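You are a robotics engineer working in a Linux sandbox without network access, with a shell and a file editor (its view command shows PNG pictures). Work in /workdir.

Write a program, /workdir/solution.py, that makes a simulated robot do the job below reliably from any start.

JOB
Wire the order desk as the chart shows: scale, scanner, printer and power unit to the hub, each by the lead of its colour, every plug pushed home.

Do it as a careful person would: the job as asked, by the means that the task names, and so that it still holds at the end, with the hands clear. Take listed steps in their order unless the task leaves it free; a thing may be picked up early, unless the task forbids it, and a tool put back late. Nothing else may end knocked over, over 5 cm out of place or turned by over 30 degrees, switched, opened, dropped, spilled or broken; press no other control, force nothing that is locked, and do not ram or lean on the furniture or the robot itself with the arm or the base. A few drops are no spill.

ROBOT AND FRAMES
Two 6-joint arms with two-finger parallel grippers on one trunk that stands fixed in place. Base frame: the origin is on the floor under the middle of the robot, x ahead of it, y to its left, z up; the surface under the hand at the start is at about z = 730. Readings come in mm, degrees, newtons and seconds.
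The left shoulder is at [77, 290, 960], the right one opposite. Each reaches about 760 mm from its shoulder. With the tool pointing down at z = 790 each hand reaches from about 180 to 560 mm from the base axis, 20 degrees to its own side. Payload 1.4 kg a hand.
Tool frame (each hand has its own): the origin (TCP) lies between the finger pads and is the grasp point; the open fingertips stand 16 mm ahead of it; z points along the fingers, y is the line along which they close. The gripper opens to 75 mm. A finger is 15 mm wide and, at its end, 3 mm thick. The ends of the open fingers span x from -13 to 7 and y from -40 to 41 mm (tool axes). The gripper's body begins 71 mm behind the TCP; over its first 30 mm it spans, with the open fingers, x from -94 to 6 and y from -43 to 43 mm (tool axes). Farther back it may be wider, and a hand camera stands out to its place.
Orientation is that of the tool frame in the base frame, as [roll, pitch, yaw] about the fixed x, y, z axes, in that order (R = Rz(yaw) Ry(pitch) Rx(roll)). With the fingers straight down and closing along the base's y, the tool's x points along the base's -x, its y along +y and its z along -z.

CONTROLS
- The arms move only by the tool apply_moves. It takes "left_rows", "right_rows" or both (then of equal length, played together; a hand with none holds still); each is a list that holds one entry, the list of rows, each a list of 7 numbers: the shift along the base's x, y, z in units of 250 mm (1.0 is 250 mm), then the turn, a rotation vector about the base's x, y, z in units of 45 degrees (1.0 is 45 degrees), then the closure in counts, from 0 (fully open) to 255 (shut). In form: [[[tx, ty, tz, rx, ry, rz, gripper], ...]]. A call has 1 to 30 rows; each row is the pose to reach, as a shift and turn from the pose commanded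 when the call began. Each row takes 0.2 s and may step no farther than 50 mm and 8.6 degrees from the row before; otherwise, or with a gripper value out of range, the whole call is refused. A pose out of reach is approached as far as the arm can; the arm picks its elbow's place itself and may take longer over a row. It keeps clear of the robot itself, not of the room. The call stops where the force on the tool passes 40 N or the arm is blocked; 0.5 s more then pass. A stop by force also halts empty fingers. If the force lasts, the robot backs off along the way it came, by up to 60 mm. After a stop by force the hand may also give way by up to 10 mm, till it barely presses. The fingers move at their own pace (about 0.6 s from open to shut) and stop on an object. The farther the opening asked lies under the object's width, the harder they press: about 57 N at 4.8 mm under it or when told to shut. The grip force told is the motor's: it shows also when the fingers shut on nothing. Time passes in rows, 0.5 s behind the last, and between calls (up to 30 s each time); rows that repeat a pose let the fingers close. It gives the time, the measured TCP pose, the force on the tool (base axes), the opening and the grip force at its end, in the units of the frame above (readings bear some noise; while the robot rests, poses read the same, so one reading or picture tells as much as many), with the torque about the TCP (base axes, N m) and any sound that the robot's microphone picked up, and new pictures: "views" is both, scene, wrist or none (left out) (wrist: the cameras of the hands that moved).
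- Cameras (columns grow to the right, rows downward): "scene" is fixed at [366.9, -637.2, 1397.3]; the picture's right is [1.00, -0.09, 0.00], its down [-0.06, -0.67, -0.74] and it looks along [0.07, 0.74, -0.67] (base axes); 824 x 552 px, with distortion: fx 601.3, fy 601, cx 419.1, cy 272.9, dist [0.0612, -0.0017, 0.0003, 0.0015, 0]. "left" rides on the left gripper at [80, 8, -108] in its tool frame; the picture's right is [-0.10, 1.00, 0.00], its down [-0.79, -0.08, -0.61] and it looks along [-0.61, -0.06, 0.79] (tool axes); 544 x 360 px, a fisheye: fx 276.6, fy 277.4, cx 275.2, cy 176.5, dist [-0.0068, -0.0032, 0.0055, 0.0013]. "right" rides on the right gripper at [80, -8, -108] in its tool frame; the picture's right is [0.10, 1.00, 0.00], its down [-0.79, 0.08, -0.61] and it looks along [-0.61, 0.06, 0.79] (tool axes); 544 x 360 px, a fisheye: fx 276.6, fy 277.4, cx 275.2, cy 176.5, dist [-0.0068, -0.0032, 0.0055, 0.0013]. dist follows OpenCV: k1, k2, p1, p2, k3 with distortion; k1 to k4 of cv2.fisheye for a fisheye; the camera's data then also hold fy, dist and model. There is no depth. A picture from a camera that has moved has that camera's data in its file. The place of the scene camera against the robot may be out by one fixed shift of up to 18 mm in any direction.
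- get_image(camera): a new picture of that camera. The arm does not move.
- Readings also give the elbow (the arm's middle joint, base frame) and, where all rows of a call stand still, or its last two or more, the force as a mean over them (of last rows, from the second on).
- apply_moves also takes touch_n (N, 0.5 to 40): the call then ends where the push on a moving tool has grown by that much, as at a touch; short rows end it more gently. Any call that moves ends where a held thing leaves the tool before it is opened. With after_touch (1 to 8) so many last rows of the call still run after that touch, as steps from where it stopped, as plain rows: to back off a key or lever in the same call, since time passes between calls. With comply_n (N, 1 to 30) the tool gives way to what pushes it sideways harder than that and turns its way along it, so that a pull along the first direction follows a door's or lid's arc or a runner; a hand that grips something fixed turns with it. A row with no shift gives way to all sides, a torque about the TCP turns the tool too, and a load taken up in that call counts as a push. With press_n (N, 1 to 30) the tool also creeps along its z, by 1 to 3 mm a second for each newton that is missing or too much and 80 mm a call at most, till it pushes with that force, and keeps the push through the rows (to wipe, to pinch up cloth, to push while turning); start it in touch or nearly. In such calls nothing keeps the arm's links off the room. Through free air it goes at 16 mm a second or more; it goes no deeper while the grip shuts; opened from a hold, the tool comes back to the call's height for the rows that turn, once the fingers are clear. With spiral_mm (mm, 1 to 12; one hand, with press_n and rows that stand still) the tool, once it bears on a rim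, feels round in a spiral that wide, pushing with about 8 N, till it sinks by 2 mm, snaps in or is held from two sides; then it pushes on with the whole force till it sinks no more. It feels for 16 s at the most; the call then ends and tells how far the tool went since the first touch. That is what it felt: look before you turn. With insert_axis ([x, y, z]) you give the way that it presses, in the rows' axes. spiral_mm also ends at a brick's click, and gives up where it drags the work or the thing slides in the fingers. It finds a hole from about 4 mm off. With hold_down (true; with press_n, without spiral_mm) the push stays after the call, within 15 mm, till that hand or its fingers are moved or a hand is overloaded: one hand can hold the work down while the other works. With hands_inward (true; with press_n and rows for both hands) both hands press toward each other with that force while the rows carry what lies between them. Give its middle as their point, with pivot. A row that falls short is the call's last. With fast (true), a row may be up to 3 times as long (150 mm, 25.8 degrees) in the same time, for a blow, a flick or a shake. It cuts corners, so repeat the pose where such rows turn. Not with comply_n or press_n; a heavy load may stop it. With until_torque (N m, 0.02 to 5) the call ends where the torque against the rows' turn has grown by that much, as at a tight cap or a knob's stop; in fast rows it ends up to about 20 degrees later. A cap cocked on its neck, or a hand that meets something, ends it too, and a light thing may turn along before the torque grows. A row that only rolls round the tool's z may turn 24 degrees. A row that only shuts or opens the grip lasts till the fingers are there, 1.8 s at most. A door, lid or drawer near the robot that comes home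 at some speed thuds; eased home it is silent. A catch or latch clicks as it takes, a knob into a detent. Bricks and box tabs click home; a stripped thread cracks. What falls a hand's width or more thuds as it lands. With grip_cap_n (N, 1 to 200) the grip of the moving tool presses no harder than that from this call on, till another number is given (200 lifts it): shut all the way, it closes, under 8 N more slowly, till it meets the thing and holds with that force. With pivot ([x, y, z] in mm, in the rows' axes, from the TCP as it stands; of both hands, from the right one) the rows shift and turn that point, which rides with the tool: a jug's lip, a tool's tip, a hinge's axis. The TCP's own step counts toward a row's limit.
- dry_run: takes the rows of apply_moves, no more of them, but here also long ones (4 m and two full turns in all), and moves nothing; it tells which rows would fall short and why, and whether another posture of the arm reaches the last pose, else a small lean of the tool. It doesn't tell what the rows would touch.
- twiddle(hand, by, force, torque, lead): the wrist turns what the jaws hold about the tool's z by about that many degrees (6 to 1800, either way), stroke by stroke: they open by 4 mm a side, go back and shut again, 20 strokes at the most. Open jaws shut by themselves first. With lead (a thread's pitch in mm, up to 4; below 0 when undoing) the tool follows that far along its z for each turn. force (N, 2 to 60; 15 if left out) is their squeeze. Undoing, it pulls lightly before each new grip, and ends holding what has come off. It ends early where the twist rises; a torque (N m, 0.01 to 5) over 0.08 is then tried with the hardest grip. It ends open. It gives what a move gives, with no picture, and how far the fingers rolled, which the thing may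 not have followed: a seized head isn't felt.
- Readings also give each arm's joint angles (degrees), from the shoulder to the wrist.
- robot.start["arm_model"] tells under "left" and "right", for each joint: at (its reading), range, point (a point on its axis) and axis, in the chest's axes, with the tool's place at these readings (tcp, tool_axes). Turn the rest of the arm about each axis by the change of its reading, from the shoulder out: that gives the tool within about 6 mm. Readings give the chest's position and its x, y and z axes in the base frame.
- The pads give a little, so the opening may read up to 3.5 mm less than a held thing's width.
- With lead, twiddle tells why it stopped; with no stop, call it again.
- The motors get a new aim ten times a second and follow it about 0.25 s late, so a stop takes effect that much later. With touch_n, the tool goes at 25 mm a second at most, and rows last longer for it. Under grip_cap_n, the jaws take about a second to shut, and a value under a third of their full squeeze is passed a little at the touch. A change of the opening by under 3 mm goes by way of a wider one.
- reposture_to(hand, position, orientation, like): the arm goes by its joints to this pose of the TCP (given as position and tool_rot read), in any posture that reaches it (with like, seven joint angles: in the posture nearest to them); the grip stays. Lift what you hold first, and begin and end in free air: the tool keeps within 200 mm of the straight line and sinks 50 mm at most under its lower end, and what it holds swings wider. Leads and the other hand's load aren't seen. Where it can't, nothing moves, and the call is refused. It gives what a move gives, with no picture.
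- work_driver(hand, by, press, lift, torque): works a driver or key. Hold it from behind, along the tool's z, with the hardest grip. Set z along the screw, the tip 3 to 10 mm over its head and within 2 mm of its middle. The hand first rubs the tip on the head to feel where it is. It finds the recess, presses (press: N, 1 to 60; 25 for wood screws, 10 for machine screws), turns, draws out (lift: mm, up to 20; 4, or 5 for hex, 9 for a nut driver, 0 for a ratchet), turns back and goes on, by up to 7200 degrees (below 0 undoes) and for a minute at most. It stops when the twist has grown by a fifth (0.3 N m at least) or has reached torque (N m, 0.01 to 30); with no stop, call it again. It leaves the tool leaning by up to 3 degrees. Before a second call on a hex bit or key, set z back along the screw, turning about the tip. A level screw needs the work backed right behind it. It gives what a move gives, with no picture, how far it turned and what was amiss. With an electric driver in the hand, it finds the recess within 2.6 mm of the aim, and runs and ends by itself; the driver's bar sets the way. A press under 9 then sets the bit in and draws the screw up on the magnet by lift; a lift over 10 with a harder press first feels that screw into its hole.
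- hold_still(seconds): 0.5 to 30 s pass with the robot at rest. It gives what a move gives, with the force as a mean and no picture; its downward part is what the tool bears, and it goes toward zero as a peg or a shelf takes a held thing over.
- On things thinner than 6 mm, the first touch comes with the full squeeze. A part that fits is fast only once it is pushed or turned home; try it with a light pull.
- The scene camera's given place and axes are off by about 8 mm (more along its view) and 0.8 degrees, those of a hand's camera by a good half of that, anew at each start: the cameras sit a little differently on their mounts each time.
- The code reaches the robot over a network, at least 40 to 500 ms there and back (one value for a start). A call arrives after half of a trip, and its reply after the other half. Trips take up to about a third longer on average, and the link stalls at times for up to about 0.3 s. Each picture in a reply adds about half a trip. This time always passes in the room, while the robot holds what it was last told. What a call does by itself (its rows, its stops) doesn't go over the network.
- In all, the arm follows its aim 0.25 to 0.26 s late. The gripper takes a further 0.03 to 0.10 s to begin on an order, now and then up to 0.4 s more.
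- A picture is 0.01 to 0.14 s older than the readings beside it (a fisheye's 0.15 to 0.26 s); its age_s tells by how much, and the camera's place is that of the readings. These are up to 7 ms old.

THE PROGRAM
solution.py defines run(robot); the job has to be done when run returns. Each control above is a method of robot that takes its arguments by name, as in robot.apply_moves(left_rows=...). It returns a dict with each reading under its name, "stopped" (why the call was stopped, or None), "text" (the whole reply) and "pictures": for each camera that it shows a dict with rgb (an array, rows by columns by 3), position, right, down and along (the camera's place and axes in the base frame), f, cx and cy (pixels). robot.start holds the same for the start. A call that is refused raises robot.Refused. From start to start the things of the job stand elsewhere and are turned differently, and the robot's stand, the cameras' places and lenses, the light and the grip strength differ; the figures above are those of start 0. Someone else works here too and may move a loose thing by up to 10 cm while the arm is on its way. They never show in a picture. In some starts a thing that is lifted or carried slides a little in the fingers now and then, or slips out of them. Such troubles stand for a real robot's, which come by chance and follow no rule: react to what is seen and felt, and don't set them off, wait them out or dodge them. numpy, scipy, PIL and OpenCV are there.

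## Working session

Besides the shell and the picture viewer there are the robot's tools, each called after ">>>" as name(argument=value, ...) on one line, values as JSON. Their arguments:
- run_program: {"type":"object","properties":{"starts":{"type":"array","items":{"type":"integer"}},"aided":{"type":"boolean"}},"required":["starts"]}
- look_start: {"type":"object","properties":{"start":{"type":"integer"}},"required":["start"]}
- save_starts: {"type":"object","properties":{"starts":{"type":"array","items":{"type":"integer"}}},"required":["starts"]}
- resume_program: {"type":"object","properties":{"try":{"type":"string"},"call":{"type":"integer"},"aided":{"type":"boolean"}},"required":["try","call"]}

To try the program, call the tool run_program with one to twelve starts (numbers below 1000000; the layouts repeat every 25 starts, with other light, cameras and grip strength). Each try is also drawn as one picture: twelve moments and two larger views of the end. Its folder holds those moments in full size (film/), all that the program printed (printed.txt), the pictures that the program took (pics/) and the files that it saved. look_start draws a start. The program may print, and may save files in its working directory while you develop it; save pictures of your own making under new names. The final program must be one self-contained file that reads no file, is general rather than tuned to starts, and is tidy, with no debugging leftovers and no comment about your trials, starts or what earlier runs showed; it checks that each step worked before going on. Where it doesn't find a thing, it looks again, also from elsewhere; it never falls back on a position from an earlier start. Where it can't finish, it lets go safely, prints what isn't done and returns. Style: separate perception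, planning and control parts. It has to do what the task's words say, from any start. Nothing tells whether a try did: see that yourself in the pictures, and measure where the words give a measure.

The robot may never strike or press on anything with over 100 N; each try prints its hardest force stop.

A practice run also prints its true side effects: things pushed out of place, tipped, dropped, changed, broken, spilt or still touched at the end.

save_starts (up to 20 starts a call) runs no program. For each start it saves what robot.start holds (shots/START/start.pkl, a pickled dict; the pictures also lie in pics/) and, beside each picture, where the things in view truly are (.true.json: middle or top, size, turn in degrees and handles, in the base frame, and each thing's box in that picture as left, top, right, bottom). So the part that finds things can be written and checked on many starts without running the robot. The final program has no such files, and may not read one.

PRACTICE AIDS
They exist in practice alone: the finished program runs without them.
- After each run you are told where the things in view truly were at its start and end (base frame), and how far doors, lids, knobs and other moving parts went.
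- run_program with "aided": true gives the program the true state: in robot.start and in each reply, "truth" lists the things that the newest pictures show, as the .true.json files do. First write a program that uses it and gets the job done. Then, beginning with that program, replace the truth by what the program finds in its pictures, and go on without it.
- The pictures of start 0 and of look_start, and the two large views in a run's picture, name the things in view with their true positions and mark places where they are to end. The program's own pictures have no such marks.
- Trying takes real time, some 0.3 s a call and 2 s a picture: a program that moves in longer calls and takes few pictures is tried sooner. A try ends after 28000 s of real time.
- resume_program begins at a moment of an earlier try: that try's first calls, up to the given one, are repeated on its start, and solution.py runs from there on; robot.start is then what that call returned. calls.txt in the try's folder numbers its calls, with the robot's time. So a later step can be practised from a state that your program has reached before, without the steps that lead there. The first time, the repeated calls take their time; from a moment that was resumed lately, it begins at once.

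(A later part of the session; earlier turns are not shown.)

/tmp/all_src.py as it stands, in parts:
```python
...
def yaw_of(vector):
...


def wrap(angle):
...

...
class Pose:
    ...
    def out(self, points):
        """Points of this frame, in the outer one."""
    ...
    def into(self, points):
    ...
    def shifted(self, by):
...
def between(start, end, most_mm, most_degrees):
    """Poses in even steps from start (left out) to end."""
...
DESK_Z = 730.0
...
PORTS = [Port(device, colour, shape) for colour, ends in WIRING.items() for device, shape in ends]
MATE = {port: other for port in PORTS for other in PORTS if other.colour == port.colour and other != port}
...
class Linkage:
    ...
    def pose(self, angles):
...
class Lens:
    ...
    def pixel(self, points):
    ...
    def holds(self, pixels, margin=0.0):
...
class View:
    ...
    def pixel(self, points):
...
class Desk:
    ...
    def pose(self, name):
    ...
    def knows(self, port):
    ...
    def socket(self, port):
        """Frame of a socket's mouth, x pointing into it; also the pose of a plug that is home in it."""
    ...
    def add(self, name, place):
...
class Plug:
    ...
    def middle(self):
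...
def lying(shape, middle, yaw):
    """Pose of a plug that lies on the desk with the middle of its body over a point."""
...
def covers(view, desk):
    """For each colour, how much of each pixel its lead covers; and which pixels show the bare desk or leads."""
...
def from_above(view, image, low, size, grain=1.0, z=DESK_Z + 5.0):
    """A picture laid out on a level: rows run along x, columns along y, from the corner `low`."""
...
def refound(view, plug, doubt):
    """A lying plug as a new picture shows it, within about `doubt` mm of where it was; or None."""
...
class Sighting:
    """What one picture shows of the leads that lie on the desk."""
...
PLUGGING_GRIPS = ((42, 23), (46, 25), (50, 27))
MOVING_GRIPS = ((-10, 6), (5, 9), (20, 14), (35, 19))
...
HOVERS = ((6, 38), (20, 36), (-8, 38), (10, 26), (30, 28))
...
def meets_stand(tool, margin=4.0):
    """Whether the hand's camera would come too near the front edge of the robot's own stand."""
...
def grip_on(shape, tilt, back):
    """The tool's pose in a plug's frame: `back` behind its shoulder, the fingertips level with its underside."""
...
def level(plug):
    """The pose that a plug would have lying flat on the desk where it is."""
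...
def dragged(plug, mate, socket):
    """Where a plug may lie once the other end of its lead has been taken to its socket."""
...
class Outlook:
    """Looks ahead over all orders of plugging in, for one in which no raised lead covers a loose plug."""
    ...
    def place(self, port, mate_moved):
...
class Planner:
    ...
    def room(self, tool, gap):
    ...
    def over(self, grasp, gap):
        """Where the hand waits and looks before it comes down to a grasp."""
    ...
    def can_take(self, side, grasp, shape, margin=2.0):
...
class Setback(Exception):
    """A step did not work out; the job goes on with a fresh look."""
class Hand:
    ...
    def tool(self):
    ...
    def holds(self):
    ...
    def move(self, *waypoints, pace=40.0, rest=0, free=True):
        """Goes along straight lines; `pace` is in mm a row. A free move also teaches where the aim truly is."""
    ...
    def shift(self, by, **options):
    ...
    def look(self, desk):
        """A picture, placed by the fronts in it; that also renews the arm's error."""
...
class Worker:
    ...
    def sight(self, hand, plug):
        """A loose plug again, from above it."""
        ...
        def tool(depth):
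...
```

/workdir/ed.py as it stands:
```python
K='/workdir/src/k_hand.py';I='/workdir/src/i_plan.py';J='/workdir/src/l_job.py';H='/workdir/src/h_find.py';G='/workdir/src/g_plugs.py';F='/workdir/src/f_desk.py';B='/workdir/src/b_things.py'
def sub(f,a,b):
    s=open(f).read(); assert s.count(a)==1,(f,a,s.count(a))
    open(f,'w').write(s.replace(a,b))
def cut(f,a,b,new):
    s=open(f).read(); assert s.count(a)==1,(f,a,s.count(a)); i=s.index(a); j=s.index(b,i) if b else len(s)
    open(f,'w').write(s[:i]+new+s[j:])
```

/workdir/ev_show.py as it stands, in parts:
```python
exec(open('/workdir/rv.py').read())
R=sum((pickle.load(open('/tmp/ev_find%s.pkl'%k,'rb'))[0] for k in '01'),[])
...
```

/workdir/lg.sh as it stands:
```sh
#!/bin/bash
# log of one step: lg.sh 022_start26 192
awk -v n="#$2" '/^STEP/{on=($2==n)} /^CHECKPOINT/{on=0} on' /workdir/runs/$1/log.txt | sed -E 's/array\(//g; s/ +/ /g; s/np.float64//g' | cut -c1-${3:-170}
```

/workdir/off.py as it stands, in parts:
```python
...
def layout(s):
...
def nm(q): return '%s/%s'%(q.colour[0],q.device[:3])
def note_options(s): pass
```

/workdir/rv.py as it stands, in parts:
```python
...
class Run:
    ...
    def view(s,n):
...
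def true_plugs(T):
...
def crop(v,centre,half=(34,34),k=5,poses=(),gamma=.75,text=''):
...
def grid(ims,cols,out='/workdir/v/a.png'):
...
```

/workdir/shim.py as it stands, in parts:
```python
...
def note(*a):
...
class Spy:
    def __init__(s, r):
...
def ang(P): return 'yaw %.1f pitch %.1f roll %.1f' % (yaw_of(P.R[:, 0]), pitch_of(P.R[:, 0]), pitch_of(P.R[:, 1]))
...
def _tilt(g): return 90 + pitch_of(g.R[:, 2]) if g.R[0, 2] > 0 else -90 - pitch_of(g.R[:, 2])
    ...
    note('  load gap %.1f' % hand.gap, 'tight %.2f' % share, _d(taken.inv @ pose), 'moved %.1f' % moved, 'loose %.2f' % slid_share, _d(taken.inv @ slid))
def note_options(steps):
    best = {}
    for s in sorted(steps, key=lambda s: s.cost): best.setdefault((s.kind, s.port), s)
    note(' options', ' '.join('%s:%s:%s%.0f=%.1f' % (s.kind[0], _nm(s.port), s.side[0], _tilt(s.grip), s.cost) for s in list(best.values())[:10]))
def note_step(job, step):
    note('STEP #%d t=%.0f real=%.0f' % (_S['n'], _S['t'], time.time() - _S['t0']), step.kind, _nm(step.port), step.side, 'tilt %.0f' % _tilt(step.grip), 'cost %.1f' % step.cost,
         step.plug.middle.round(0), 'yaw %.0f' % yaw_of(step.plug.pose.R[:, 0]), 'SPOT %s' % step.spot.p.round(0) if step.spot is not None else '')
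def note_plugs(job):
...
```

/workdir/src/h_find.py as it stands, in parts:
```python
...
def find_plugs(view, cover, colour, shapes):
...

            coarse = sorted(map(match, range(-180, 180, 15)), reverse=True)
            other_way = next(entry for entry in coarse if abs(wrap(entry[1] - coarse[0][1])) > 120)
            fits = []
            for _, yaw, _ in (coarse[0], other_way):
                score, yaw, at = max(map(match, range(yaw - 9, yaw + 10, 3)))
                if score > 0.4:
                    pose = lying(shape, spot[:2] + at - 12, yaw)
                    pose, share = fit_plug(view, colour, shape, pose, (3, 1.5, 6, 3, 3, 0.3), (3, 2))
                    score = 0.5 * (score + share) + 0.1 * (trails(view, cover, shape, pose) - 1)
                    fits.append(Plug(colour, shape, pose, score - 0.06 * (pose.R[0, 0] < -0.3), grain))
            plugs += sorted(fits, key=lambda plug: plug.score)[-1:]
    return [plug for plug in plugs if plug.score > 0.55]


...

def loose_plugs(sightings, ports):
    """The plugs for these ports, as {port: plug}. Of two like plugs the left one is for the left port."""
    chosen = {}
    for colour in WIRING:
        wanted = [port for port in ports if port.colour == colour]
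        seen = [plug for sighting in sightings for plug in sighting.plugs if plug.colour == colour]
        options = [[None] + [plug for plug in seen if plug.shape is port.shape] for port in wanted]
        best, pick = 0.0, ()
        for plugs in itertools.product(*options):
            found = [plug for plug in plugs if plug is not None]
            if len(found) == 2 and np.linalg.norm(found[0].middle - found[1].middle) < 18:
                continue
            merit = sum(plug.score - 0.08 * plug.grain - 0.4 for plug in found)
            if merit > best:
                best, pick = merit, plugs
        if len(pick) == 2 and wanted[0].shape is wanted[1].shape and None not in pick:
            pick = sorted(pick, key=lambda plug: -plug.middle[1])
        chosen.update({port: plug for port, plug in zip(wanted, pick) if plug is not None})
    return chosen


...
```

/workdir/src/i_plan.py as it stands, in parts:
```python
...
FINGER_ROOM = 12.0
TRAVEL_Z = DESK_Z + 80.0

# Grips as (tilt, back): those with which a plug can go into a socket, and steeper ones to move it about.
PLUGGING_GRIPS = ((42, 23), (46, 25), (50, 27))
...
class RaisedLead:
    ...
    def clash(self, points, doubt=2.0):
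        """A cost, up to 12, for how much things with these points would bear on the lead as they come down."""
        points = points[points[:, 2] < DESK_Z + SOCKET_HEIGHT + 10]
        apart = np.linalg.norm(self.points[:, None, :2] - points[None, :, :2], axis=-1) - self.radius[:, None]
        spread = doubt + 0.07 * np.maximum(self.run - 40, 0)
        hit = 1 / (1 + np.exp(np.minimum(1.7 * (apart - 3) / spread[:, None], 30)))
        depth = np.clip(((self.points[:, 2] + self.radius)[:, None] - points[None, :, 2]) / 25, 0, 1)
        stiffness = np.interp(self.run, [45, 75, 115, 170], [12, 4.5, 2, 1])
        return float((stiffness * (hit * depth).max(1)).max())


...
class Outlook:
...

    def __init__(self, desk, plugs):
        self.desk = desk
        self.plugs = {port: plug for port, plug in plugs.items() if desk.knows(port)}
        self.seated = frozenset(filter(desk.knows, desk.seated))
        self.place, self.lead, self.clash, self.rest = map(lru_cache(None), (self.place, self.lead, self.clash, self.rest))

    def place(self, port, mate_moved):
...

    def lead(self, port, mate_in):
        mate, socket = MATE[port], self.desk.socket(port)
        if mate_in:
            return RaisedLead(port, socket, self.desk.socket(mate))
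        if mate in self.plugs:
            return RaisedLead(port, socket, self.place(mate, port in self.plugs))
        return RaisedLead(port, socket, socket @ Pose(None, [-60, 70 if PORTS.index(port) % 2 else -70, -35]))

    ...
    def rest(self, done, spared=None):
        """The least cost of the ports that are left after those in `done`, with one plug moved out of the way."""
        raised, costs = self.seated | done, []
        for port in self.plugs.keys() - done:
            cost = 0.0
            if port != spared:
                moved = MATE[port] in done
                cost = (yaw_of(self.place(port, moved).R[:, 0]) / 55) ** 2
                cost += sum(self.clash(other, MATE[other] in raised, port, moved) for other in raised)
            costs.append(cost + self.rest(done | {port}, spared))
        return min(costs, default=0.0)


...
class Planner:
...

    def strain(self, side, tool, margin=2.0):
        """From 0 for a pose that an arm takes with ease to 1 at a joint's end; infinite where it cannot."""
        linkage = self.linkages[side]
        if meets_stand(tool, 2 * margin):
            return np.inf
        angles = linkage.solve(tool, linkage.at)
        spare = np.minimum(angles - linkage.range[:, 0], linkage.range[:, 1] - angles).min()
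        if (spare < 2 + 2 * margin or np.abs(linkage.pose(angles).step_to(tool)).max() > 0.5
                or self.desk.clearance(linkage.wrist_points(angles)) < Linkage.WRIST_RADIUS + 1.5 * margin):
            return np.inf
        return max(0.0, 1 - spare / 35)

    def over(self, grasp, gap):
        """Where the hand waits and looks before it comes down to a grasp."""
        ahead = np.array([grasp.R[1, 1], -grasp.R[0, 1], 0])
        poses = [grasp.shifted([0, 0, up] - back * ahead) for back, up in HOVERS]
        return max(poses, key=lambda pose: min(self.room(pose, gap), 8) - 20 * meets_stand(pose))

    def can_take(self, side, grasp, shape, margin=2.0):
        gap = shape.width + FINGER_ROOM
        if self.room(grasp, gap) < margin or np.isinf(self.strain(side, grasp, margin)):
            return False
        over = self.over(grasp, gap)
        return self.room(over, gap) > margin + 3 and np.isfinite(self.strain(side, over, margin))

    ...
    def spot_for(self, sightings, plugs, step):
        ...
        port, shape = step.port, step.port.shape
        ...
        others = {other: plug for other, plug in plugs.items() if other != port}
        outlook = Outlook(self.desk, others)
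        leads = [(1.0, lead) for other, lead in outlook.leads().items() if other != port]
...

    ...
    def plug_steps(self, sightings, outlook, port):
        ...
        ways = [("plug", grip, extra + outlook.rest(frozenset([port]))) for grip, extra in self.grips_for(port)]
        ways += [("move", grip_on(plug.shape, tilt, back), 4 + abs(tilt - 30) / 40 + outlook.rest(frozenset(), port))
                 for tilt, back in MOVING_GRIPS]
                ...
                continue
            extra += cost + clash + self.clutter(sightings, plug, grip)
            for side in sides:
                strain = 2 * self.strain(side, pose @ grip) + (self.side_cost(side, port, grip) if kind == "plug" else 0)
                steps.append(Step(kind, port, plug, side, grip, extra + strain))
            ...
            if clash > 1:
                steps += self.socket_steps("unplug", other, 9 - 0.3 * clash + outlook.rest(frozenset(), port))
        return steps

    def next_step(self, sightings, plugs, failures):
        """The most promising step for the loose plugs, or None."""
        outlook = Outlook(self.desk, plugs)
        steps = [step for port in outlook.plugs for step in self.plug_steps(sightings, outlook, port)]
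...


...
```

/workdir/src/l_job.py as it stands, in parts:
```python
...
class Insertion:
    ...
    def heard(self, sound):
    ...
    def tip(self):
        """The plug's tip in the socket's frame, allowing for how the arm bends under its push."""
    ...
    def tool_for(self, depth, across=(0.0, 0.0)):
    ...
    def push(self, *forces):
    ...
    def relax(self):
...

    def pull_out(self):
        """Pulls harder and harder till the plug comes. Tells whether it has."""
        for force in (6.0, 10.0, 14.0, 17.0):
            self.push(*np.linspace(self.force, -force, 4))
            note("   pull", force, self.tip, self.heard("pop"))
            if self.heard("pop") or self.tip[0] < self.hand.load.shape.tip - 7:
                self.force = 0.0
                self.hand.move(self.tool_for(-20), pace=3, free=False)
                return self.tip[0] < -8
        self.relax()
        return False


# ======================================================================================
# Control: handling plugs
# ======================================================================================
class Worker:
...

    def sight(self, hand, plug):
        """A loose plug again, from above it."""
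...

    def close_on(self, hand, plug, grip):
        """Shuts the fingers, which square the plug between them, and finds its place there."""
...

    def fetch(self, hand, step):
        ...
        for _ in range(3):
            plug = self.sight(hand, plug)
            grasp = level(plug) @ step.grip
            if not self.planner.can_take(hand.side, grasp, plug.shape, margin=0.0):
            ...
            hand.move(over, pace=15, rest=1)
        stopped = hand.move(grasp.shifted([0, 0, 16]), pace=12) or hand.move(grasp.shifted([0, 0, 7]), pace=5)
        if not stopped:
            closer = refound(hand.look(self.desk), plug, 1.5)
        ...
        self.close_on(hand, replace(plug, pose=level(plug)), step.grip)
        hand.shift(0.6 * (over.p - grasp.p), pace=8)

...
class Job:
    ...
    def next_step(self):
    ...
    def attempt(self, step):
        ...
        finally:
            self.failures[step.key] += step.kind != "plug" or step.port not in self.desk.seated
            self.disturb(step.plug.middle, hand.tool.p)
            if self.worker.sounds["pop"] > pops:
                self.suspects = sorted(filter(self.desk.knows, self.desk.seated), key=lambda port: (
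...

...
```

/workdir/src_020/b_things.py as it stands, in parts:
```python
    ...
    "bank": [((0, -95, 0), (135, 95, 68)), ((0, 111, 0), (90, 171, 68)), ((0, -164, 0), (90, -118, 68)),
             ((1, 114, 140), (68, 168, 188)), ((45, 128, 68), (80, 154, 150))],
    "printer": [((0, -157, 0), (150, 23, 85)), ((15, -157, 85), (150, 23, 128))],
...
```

View /workdir/v/a.png

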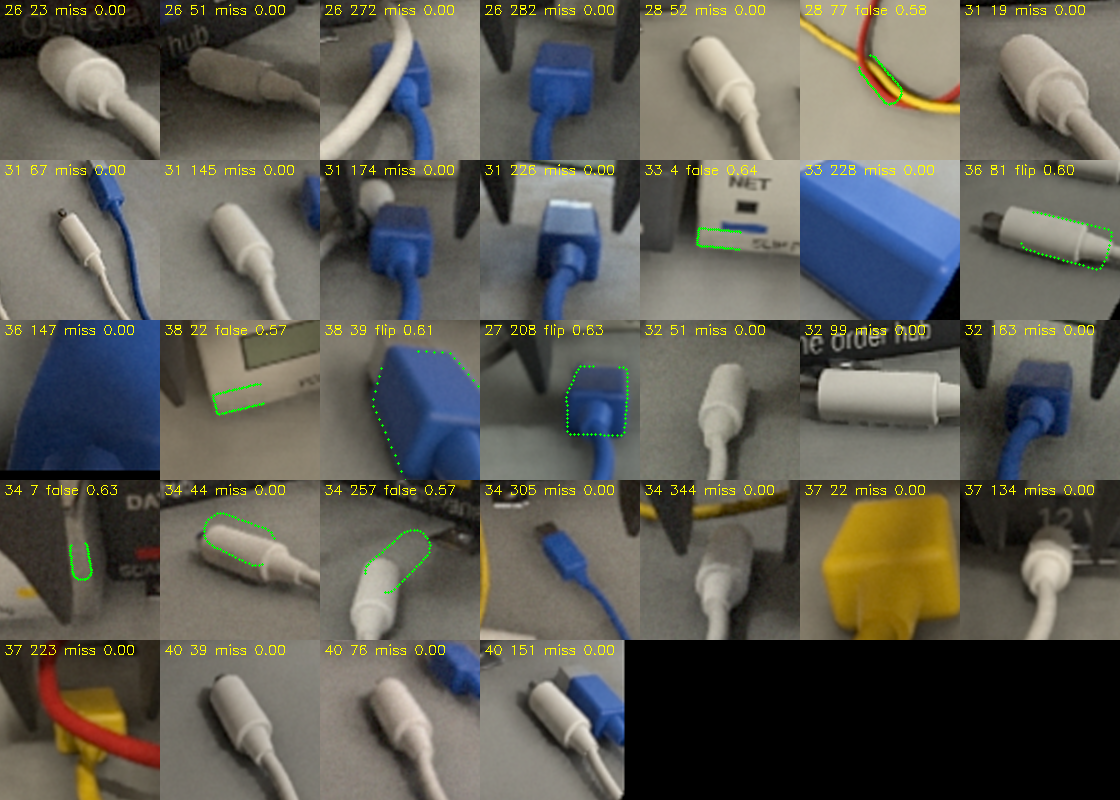

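```bash
cd /workdir && cat > /tmp/t6.py <<'EOF'
exec(open('/workdir/rv.py').read())
_fp=fit_plug
ims=[]
for d,n,col in (('28',52,'white'),('31',67,'white'),('31',145,'white'),('32',51,'white'),('40',39,'white'),('40',76,'white'),('34',305,'blue'),('26',282,'blue')):
    r=Run('022_start'+d);v=r.view(n);log=[]
    def fit_plug(view,colour,shape,guess,*a,**k):
        P,s=_fp(view,colour,shape,guess,*a,**k);log.append((guess,P,s,shape));return P,s
    S=Sighting(v,v.desk,[col])
    for p in true_plugs(v.l['truth']):
        if p.colour!=col or p.middle[2]>745 or not v.lens.holds(v.pixel(p.middle),20): continue
        if any(np.linalg.norm(q.middle-p.middle)<20 for q in S.plugs): continue
        near=[e for e in log if np.linalg.norm(e[1].p-p.middle)<40]
        print(d,n,p.middle.round(),round(yaw_of(p.pose.R[:,0])),'cam',v.camera.p.round(),v.l['located'],[(p.pose.into(g.out([-14,0,0])).round()[:2]+[14,0],round(yaw_of(g.R[:,0])),round(s,2)) for g,P,s,sh in near])
        ims.append(crop(v,v.pixel(p.middle),(40,40),3,[(e[3],e[0]) for e in near],text=d+' %d'%n))
        top=from_above(v,S.covers[col],p.middle[:2]-40,(80,80));ims.append(cv2.resize(np.repeat((top*255).astype(np.uint8)[::-1,::-1,None],3,2),(240,240)))
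grid(ims,4)
EOF
python /tmp/t6.py
```

```text
28 52 [473. -63. 736.] -5 cam [344.  15. 809.] True [(array([10., -5.]), -12, 0.42), (array([-6., -4.]), 174, 0.28)]
31 67 [ 357. -202.  736.] 0 cam [229.  19. 937.] True [(array([ 2., -5.]), -9, 0.54), (array([-9., -5.]), -180, 0.38)]
31 145 [ 357. -202.  736.] 0 cam [ 209. -131.  812.] True [(array([ 7., -3.]), -6, 0.47), (array([-11.,   1.]), 168, 0.38)]
32 51 [421. -32. 736.] 45 cam [ 329. -145.  807.] True [(array([-9.,  0.]), -135, 0.56), (array([8., 0.]), 48, 0.47)]
40 39 [464. -38. 736.] -21 cam [358.  79. 830.] True [(array([10., -6.]), -30, 0.34), (array([-6., -2.]), 150, 0.53)]
40 76 [ 438. -105.  736.] -21 cam [326.   3. 809.] True [(array([-5., -4.]), 156, 0.33), (array([10., -5.]), -30, 0.42)]
34 305 [462. -76. 736.] 21 cam [257. -29. 968.] True []
26 282 [ 377. -282.  736.] 19 cam [ 248. -331.  778.] True [(array([17., -1.]), 15, 0.4), (array([-5., -1.]), -153, 0.23)]
26 282 [ 350. -202.  736.] -17 cam [ 248. -331.  778.] True []
```

View /workdir/v/a.png

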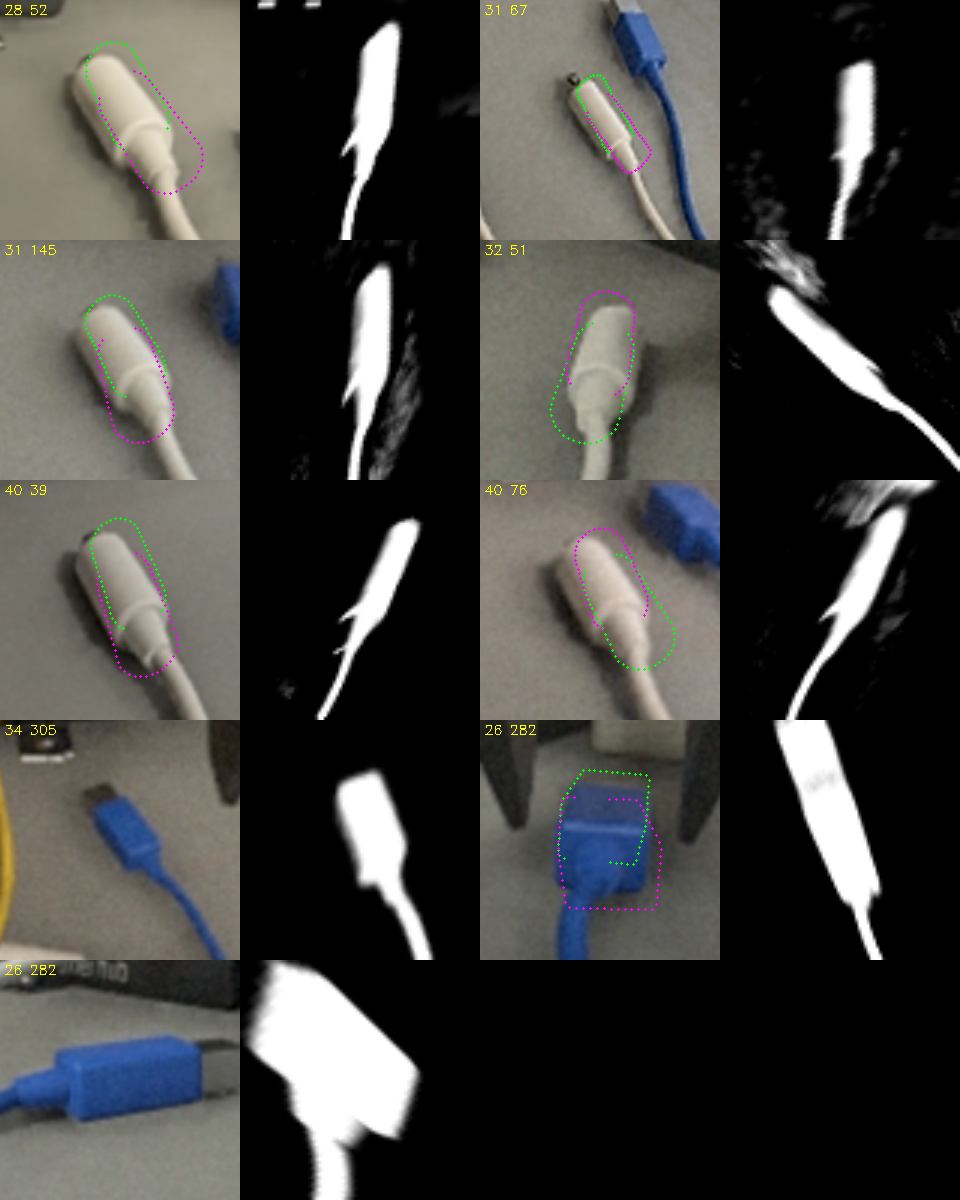

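```bash
cd /workdir && python - <<'EOF'
from ed import *
sub(H,'''pose, (3, 1.5, 6, 3, 3, 0.3), (3, 2))
                    score''','''pose, (3, 1.5, 6, 5, 4, 0.3), (6, 4, 2) if grain < 1.5 else (4, 2))
                    score''')
EOF
export OMP_NUM_THREADS=1 OPENBLAS_NUM_THREADS=1; (python ev_find.py 022 2 0 & python ev_find.py 022 2 1; wait); python ev_sum.py; python - <<'EOF'
import pickle
R=sum((pickle.load(open('/tmp/ev_find%s.pkl'%k,'rb'))[0] for k in '01'),[])
print([(r[0][9:],r[1],r[2][0],'miss' if r[4] is None else int(r[4]),int(r[7])) for r in R if r[4] is None or r[4]>12 or r[4]==-1])
EOF
```

```text
red {'ok': 109, 'off': 0, 'flip': 0, 'miss': 0, 'false': 1} score 0.89 false scores [0.61]
white {'ok': 172, 'off': 0, 'flip': 1, 'miss': 9, 'false': 4} score 0.82 false scores [0.64 0.63 0.58 0.57]
yellow {'ok': 173, 'off': 0, 'flip': 0, 'miss': 1, 'false': 0} score 0.88 false scores []
blue {'ok': 140, 'off': 1, 'flip': 1, 'miss': 7, 'false': 0} score 0.83 false scores []
387 views 0.32 s each
[('26', 23, 'w', 'miss', 23), ('26', 51, 'w', 'miss', 28), ('26', 102, 'b', 12, 74), ('26', 225, 'b', 'miss', 26), ('26', 272, 'b', 'miss', 26), ('26', 282, 'b', 'miss', 26), ('28', 77, 'r', -1, 74), ('31', 19, 'w', 'miss', 28), ('31', 174, 'b', 'miss', 25), ('31', 226, 'b', 'miss', 26), ('33', 4, 'w', -1, 75), ('36', 81, 'w', 176, 27), ('38', 22, 'w', -1, 75), ('38', 39, 'b', 178, 24), ('32', 99, 'w', 'miss', 28), ('32', 163, 'b', 'miss', 25), ('34', 7, 'w', -1, 75), ('34', 44, 'w', 'miss', 28), ('34', 257, 'w', -1, 23), ('34', 305, 'b', 'miss', 75), ('34', 344, 'w', 'miss', 24), ('37', 134, 'w', 'miss', 23), ('37', 223, 'y', 'miss', 28), ('40', 76, 'w', 'miss', 24), ('40', 151, 'w', 'miss', 27)]
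```

```bash
cd /workdir && python - <<'EOF'
from ed import *
sub(H,'''def loose_plugs(''','''def seen_again(view, desk, plug):
    """A lying plug as a closer picture shows it; None if it has gone, or turns out to be of another kind."""
    found = [other for other in Sighting(view, desk, [plug.colour]).plugs
             if np.linalg.norm(other.middle - plug.middle) < 30 and (other.score > 0.75 or other.pose.R[:, 0] @ plug.pose.R[:, 0] > 0.8)]
    tracked = refound(view, plug, 3.0)
    if tracked is not None:
        found.append(replace(tracked, score=0.85 * tracked.score))
    best = max(found, key=lambda other: other.score + 0.08 * (other.shape is plug.shape), default=None)
    return best if best is not None and best.shape is plug.shape else None


def loose_plugs(''')
cut(J,'    def sight(self','    def close_on','')
sub(J,'''            plug = self.sight(hand, plug)
''','''            plug = seen_again(hand.look(self.desk), self.desk, plug)
            note("  sight", plug and (round(float(plug.score), 2), plug.middle - step.plug.middle, ang(plug.pose)))
            if plug is None:
                raise Setback("the plug is not where it was seen")
''')
EOF
cat > /tmp/t7.py <<'EOF'
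exec(open('/workdir/rv.py').read())
import os,re
rng=np.random.default_rng(0);E=[]
for d in sorted(glob.glob('runs/022_start*')):
    r=Run(os.path.basename(d));L=open(d+'/log.txt').read().split('\n')
    for i,l in enumerate(L):
        if l.startswith('  sight'):
            n=int(re.search(r'#(\d+)',L[i-1]).group(1));v=r.view(n)
            p=min((p for p in true_plugs(v.l['truth']) if p.middle[2]<745),key=lambda p:np.linalg.norm((p.middle-v.tool.p-v.tool.R[:,2]*20)[:2]),default=None)
            if p is None: continue
            g=replace(p,pose=lying(p.shape,p.middle[:2]+rng.normal(0,2,2),yaw_of(p.pose.R[:,0])+rng.normal(0,3)))
            q=seen_again(v,v.desk,g)
            e=q and (*level(p).into(q.middle)[:2]+[p.shape.length/2,0],wrap(yaw_of(q.pose.R[:,0])-yaw_of(p.pose.R[:,0])))
            if q is None or abs(e[2])>6 or abs(e[0])>7: print(d[14:],n,p.colour,e and np.round(e,1),q and round(q.score,2))
            else: E.append(e)
print(len(E),np.mean(E,0),np.std(E,0))
EOF
python /tmp/t7.py
```

```text
26 49 red [8.3 0.5 2.8] 0.82
26 272 blue None None
27 15 red [ 7.4 -9.3 -1.6] 0.79
27 180 blue [-10.5  -7.1  -2. ] 0.87
38 206 yellow [ 7.9 -2.5 -0.7] 0.92
134 [ 2.06 -1.92 -0.43] [1.98 2.34 0.78]
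```

```bash
cd /workdir && cat > /tmp/t5.py <<'EOF'
exec(open('/workdir/rv.py').read())
r=Run('022_start37')
ims=[]
for n in (220,223,226):
    v=r.view(n);ims.append(crop(v,np.array([272,180.]),(95,95),2))
grid(ims,3)
EOF
python /tmp/t5.py
```

```text
(no output)
```

View /workdir/v/a.png

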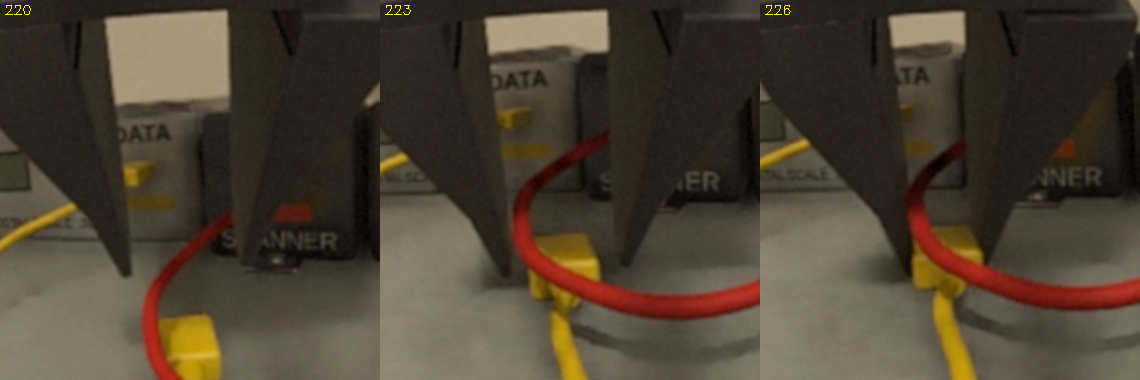

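```bash
cd /workdir && python - <<'EOF'
from ed import *
sub(I,'[45, 75, 115, 170], [12, 4.5, 2, 1]','[45, 75, 115, 170], [12, 6, 4.5, 2.5]')
sub(I,'''    def __init__(self, desk, plugs):
        self.desk = desk
''','''    def __init__(self, planner, plugs):
        self.planner, self.desk = planner, planner.desk
''')
sub(I,'''        self.plugs = {port: plug for port, plug in plugs.items() if desk.knows(port)}
        self.seated = frozenset(filter(desk.knows, desk.seated))
        self.place, self.lead, self.clash, self.rest = map(lru_cache(None), (self.place, self.lead, self.clash, self.rest))
''','''        self.plugs = {port: plug for port, plug in plugs.items() if self.desk.knows(port)}
        self.seated = frozenset(filter(self.desk.knows, self.desk.seated))
        for name in ("place", "awkward", "lead", "clash", "rest"):
            setattr(self, name, lru_cache(None)(getattr(self, name)))
''')
sub(I,'''    def lead(self, port, mate_in):''','''    def awkward(self, port, mate_moved):
        """A cost for a plug that is turned, that must be moved before it can go in, or that cannot be taken at all."""
        pose, planner = self.place(port, mate_moved), self.planner
        cost = (yaw_of(pose.R[:, 0]) / 55) ** 2
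        for grips, extra in ((PLUGGING_GRIPS, 0.0), (MOVING_GRIPS, MOVE_COST + 1.5)):
            if any(planner.can_take(side, pose @ grip_on(port.shape, *grip), port.shape) for grip in grips for side in planner.linkages):
                return cost + extra
        return cost + 3 * MOVE_COST

    def lead(self, port, mate_in):''')
sub(I,'''                cost = (yaw_of(self.place(port, moved).R[:, 0]) / 55) ** 2
                cost += sum(''','''                cost = self.awkward(port, moved) + sum(''')
sub(I,'Outlook(self.desk, others)','Outlook(self, others)')
sub(I,'Outlook(self.desk, plugs)','Outlook(self, plugs)')
sub(I,'grip_on(plug.shape, tilt, back), 4 + abs','grip_on(plug.shape, tilt, back), MOVE_COST + abs')
sub(I,'other, 9 - 0.3 * clash +','other, 3 * MOVE_COST - 0.3 * clash +')
sub(I,'''TRAVEL_Z = DESK_Z + 80.0
''','''TRAVEL_Z = DESK_Z + 80.0
MOVE_COST = 3.5
''')
sub(I,'''        poses = [grasp.shifted([0, 0, up] - back * ahead) for back, up in HOVERS]
        return max(poses, key=lambda pose: min(self.room(pose, gap), 8) - 20 * meets_stand(pose))
''','''        poses = [grasp.shifted([0, 0, up] - back * ahead) for back, up in HOVERS]
        if self.room_along(grasp, poses[0], gap) > 8 and not meets_stand(poses[0]):
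            return poses[0]
        return max(poses, key=lambda pose: min(self.room_along(grasp, pose, gap), 8) - 20 * meets_stand(pose))
''')
sub(I,'return self.room(over, gap) > margin + 3 and','return self.room_along(grasp, over, gap) > margin and')
sub(I,'''    def strain(self''','''    def room_along(self, start, end, gap):
        return min(self.room(pose, gap) for pose in between(start, end, 10, 10))

    def strain(self''')
sub(I,'''            extra += cost + clash + self.clutter(sightings, plug, grip)
''','''            extra += cost + clash + self.clutter(sightings, plug, grip)
            note_costs(kind, port, grip, clash, self.clutter(sightings, plug, grip))
''')
sub(B,'((1, 114, 140), (68, 168, 188))','((-1, 112, 138), (68, 171, 188))')
sub(J,'''        stopped = hand.move(grasp.shifted([0, 0, 16]), pace=12) or hand.move(grasp.shifted([0, 0, 7]), pace=5)
''','''        up = (over.p - grasp.p) / (over.p - grasp.p)[2]
        stopped = hand.move(grasp.shifted(16 * up), pace=12) or hand.move(grasp.shifted(7 * up), pace=5)
''')
sub(J,'hand.shift(0.6 * (over.p - grasp.p), pace=8)','hand.shift(22 * up, pace=8)')
cut(J,'    def pull_out(self):','\n\n# =====','''    def pull_out(self):
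        """Pulls harder and harder till the plug comes, and tells whether it has.

        The pull is partly upward, so that the soft wrist does not swing down onto the desk as it springs back.
        """
        for force in (6.0, 10.0, 13.0, 16.0, 19.0):
            self.push(*np.outer(np.linspace(-self.force, force, 4), [-1, 0, 0.45]))
            note("   pull", force, self.tip, self.heard("pop"))
            if self.heard("pop") or self.tip[0] < -8:
                self.force = 0.0
                self.hand.move(self.tool_for(-25, (0, 5)), pace=15, free=False)
                return True
        self.relax()
        return False
''')
sub(J,'''            self.failures[step.key] += step.kind != "plug" or step.port not in self.desk.seated
''','''            self.failures[step.key] += step.kind != "plug" or step.port not in self.desk.seated
            self.failures["plug", step.port, None] += 2 * (step.kind == "unplug")
''')
sub('shim.py','''def note_options(steps):''','''_C = {}
def note_costs(kind, port, grip, clash, clutter): _C[kind, port, round(_tilt(grip))] = (round(clash, 1), round(float(clutter), 1))
def note_options(steps):''')
sub('shim.py',"""if step.spot is not None else '')""","""if step.spot is not None else '', 'cc', _C.get((step.kind, step.port, round(_tilt(step.grip)))))""")
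EOF
sed -i 's/^def note_options(s): pass/def note_options(s): pass\ndef note_costs(*a): pass/' off.py
sed -n '/def push/,/def relax/p' src/l_job.py
cat > /tmp/t8.py <<'EOF'
exec(open('/workdir/off.py').read())
import time
def clutter(self,*a): return 0.
Planner.clutter=clutter
def lead_at(s,p,q): return np.zeros(len(p))
for s in range(25):
    D,plugs=layout(s);P=Planner(D,LK);t=time.time();seq=[];tot=0
    for k in range(14):
        if not plugs: break
        st_=P.next_step([],plugs,Counter())
        if st_ is None: seq.append('STUCK');break
        if k==0: c0=st_.cost;t0=time.time()-t
        if st_.kind=='plug':
            m=MATE[st_.port]
            if m in plugs: plugs[m]=replace(plugs[m],pose=dragged(plugs[m],plugs[st_.port],D.socket(st_.port)))
            del plugs[st_.port];D.seated.add(st_.port);seq.append(nm(st_.port))
        else:
            plugs[st_.port]=replace(st_.plug,pose=st_.spot);D.seated.discard(st_.port);seq.append(st_.kind.upper()[:2]+':'+nm(st_.port))
    print(s,'%.1f %.1fs'%(c0,t0),' '.join(seq))
EOF
python /tmp/t8.py
```

```text
    def push(self, *forces):
        tip = self.tip
        self._run([self.tool_for(tip[0] + 1, tip[1:] * (abs(self.force) < 1))] * len(forces), forces)

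    def relax(self):
0 4.8 1.1s MO:b/hub w/pow w/hub b/hub b/pri r/hub r/sca y/hub y/sca
1 5.9 1.1s r/sca r/hub w/pow w/hub y/hub y/sca b/hub b/pri
2 3.0 1.2s r/sca r/hub y/hub y/sca w/hub w/pow b/hub b/pri
3 14.2 1.1s w/pow w/hub b/hub b/pri r/hub r/sca MO:y/sca MO:y/sca MO:y/sca MO:y/sca MO:y/sca MO:y/sca MO:y/sca MO:y/sca
4 1.3 1.1s w/hub w/pow b/hub b/pri r/hub r/sca y/hub y/sca
5 3.2 1.2s w/pow w/hub b/hub b/pri r/hub y/hub y/sca r/sca
6 4.8 1.2s r/hub y/hub y/sca w/hub b/hub w/pow b/pri r/sca
7 5.8 1.1s MO:y/sca MO:y/hub w/pow w/hub r/sca r/hub y/hub y/sca b/hub b/pri
8 7.0 1.2s MO:b/hub w/hub w/pow b/hub b/pri r/hub y/sca y/hub MO:r/sca r/sca
9 2.4 1.2s w/pow w/hub r/sca r/hub y/hub y/sca b/hub b/pri
10 5.8 1.2s w/hub b/pri b/hub w/pow r/sca r/hub y/hub y/sca
11 4.1 1.1s r/sca r/hub y/hub y/sca w/hub w/pow b/pri b/hub
12 3.8 1.1s r/sca r/hub b/hub w/hub w/pow b/pri y/sca y/hub
13 5.4 1.1s MO:y/hub w/pow w/hub r/sca r/hub y/hub b/hub b/pri y/sca
14 6.5 1.2s MO:w/pow w/hub r/hub r/sca y/hub y/sca b/hub w/pow b/pri
15 4.2 1.1s r/hub r/sca w/hub b/hub w/pow b/pri y/hub y/sca
16 3.6 1.1s r/hub w/hub w/pow y/hub y/sca r/sca b/pri b/hub
17 9.5 1.1s MO:r/hub MO:b/hub MO:b/pri MO:r/sca b/pri w/pow w/hub b/hub y/hub r/hub r/sca y/sca
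18 0.9 1.2s w/pow w/hub r/sca r/hub y/hub y/sca b/hub b/pri
19 2.5 1.0s r/sca r/hub y/hub y/sca w/hub b/pri b/hub w/pow
20 3.6 1.2s r/hub r/sca y/hub y/sca w/hub b/hub w/pow b/pri
21 3.1 1.2s r/hub w/pow w/hub y/sca y/hub r/sca b/hub b/pri
22 2.4 1.2s r/hub w/pow w/hub r/sca y/hub y/sca b/hub b/pri
23 6.5 1.1s r/hub w/hub b/hub b/pri y/sca y/hub w/pow MO:r/sca r/sca
24 2.7 1.1s w/pow w/hub b/hub y/sca b/pri r/hub r/sca y/hub
```

```bash
cd /workdir && cat > /tmp/t9.py <<'EOF'
exec(open('/workdir/off.py').read())
D,plugs=layout(3);P=Planner(D,LK)
port=[p for p in PORTS if nm(p)=='y/hub'][0];plug=plugs[port]
for skew in(-25,-15,0,15,25):
    pose=lying(plug.shape,plug.middle,yaw_of(plug.pose.R[:,0])+skew)
    print(skew,[(g[0],round(P.room(T,28)),round(P.room_along(T,P.over(T,28),28)),round(P.strain('left',T),1)) for g in PLUGGING_GRIPS+MOVING_GRIPS[2:] for T in [pose@grip_on(plug.shape,*g)]])
EOF
python /tmp/t9.py | sed 's/np.float64//g'
```

```text
-25 [(42, -1, -1, 0.0), (46, 5, 2, 0.0), (50, 8, 9, 0.0), (20, 1, -1, 0.0), (35, -1, -1, 0.0)]
-15 [(42, 1, -1, 0.0), (46, -1, 0, 0.0), (50, 5, 5, 0.0), (20, 1, 1, 0.0), (35, 4, -1, 0.0)]
0 [(42, 4, -3, 0.0), (46, 1, -3, 0.0), (50, -3, -1, 0.0), (20, -4, 2, 0.0), (35, 11, -2, inf)]
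15 [(42, 9, -6, inf), (46, 3, -6, 0.0), (50, -1, -6, 0.0), (20, -4, 0, inf), (35, 6, -1, inf)]
25 [(42, 3, -5, inf), (46, 4, -7, inf), (50, 2, -9, inf), (20, -4, 1, inf), (35, 0, -1, inf)]
```

```bash
cd /workdir && ls && wc -l src/*.py && cat build.py && cat ed.py
```

```text
A.pkl
A_keep.pkl
T.pkl
T0.pkl
__pycache__
ba0.py
ba1.pkl
ba1.py
ba2.py
banks.py
boot.py
build.py
build_t.py
build_t2.py
build_t3.py
cal_plug.py
cal_plug2.py
clean_t.py
dev.py
dg.sh
ed.py
ev_find.py
ev_show.py
ev_sum.py
exp.py
fr.py
fr2.py
fr3.py
fr4.py
geo.py
grip.py
head.py
head2.py
headviews.pkl
inh.py
kin.py
lay.py
lg.sh
lib.py
meas_t.py
mont.py
off.py
pics
probe.py
runs
rv.py
sb.sh
sets.pkl
shim.py
shots
sol_013.py
solution.py
src
src_013
src_020
start0
t1.py
t_find.py
top.py
v
    93 src/a_head.py
    70 src/b_print.py
   134 src/b_things.py
    50 src/b_zarm.py
    82 src/c_view.py
   118 src/d_fronts.py
    61 src/e_hand.py
   184 src/f_desk.py
    91 src/g_plugs.py
   216 src/h_find.py
   360 src/i_plan.py
   144 src/k_hand.py
   512 src/l_job.py
  2115 total
import glob,sys,re
src=''.join(open(f).read() for f in sorted(glob.glob('/workdir/src/*.py')))
if sys.argv[1]=='dev':
    shim=open('/workdir/shim.py').read()
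    if len(sys.argv)>2:
        import pickle,os
        d=os.path.dirname(sys.argv[2]);c=pickle.load(open(sys.argv[2],'rb'))
        f=d+'/start.pkl' if os.path.exists(d+'/start.pkl') else 'shots/%s/start.pkl'%d.split('start')[-1]
        c['start']=pickle.load(open(f,'rb'))
        for p in c['start']['pictures'].values(): p.pop('rgb',None)
        shim=shim.replace('RESUME = None','RESUME = pickle.loads(%r)'%pickle.dumps(c))
    src+=shim
else:
    src=''.join(l for l in src.splitlines(True) if not re.match(r'\s*(note\w*\(|checkpoint\(|robot = Spy|job = resumed)',l))
compile(src,'solution.py','exec')
open('/workdir/solution.py','w').write(src);print(len(src.splitlines()),'lines')
K='/workdir/src/k_hand.py';I='/workdir/src/i_plan.py';J='/workdir/src/l_job.py';H='/workdir/src/h_find.py';G='/workdir/src/g_plugs.py';F='/workdir/src/f_desk.py';B='/workdir/src/b_things.py'
def sub(f,a,b):
    s=open(f).read(); assert s.count(a)==1,(f,a,s.count(a))
    open(f,'w').write(s.replace(a,b))
def cut(f,a,b,new):
    s=open(f).read(); assert s.count(a)==1,(f,a,s.count(a)); i=s.index(a); j=s.index(b,i) if b else len(s)
    open(f,'w').write(s[:i]+new+s[j:])
```

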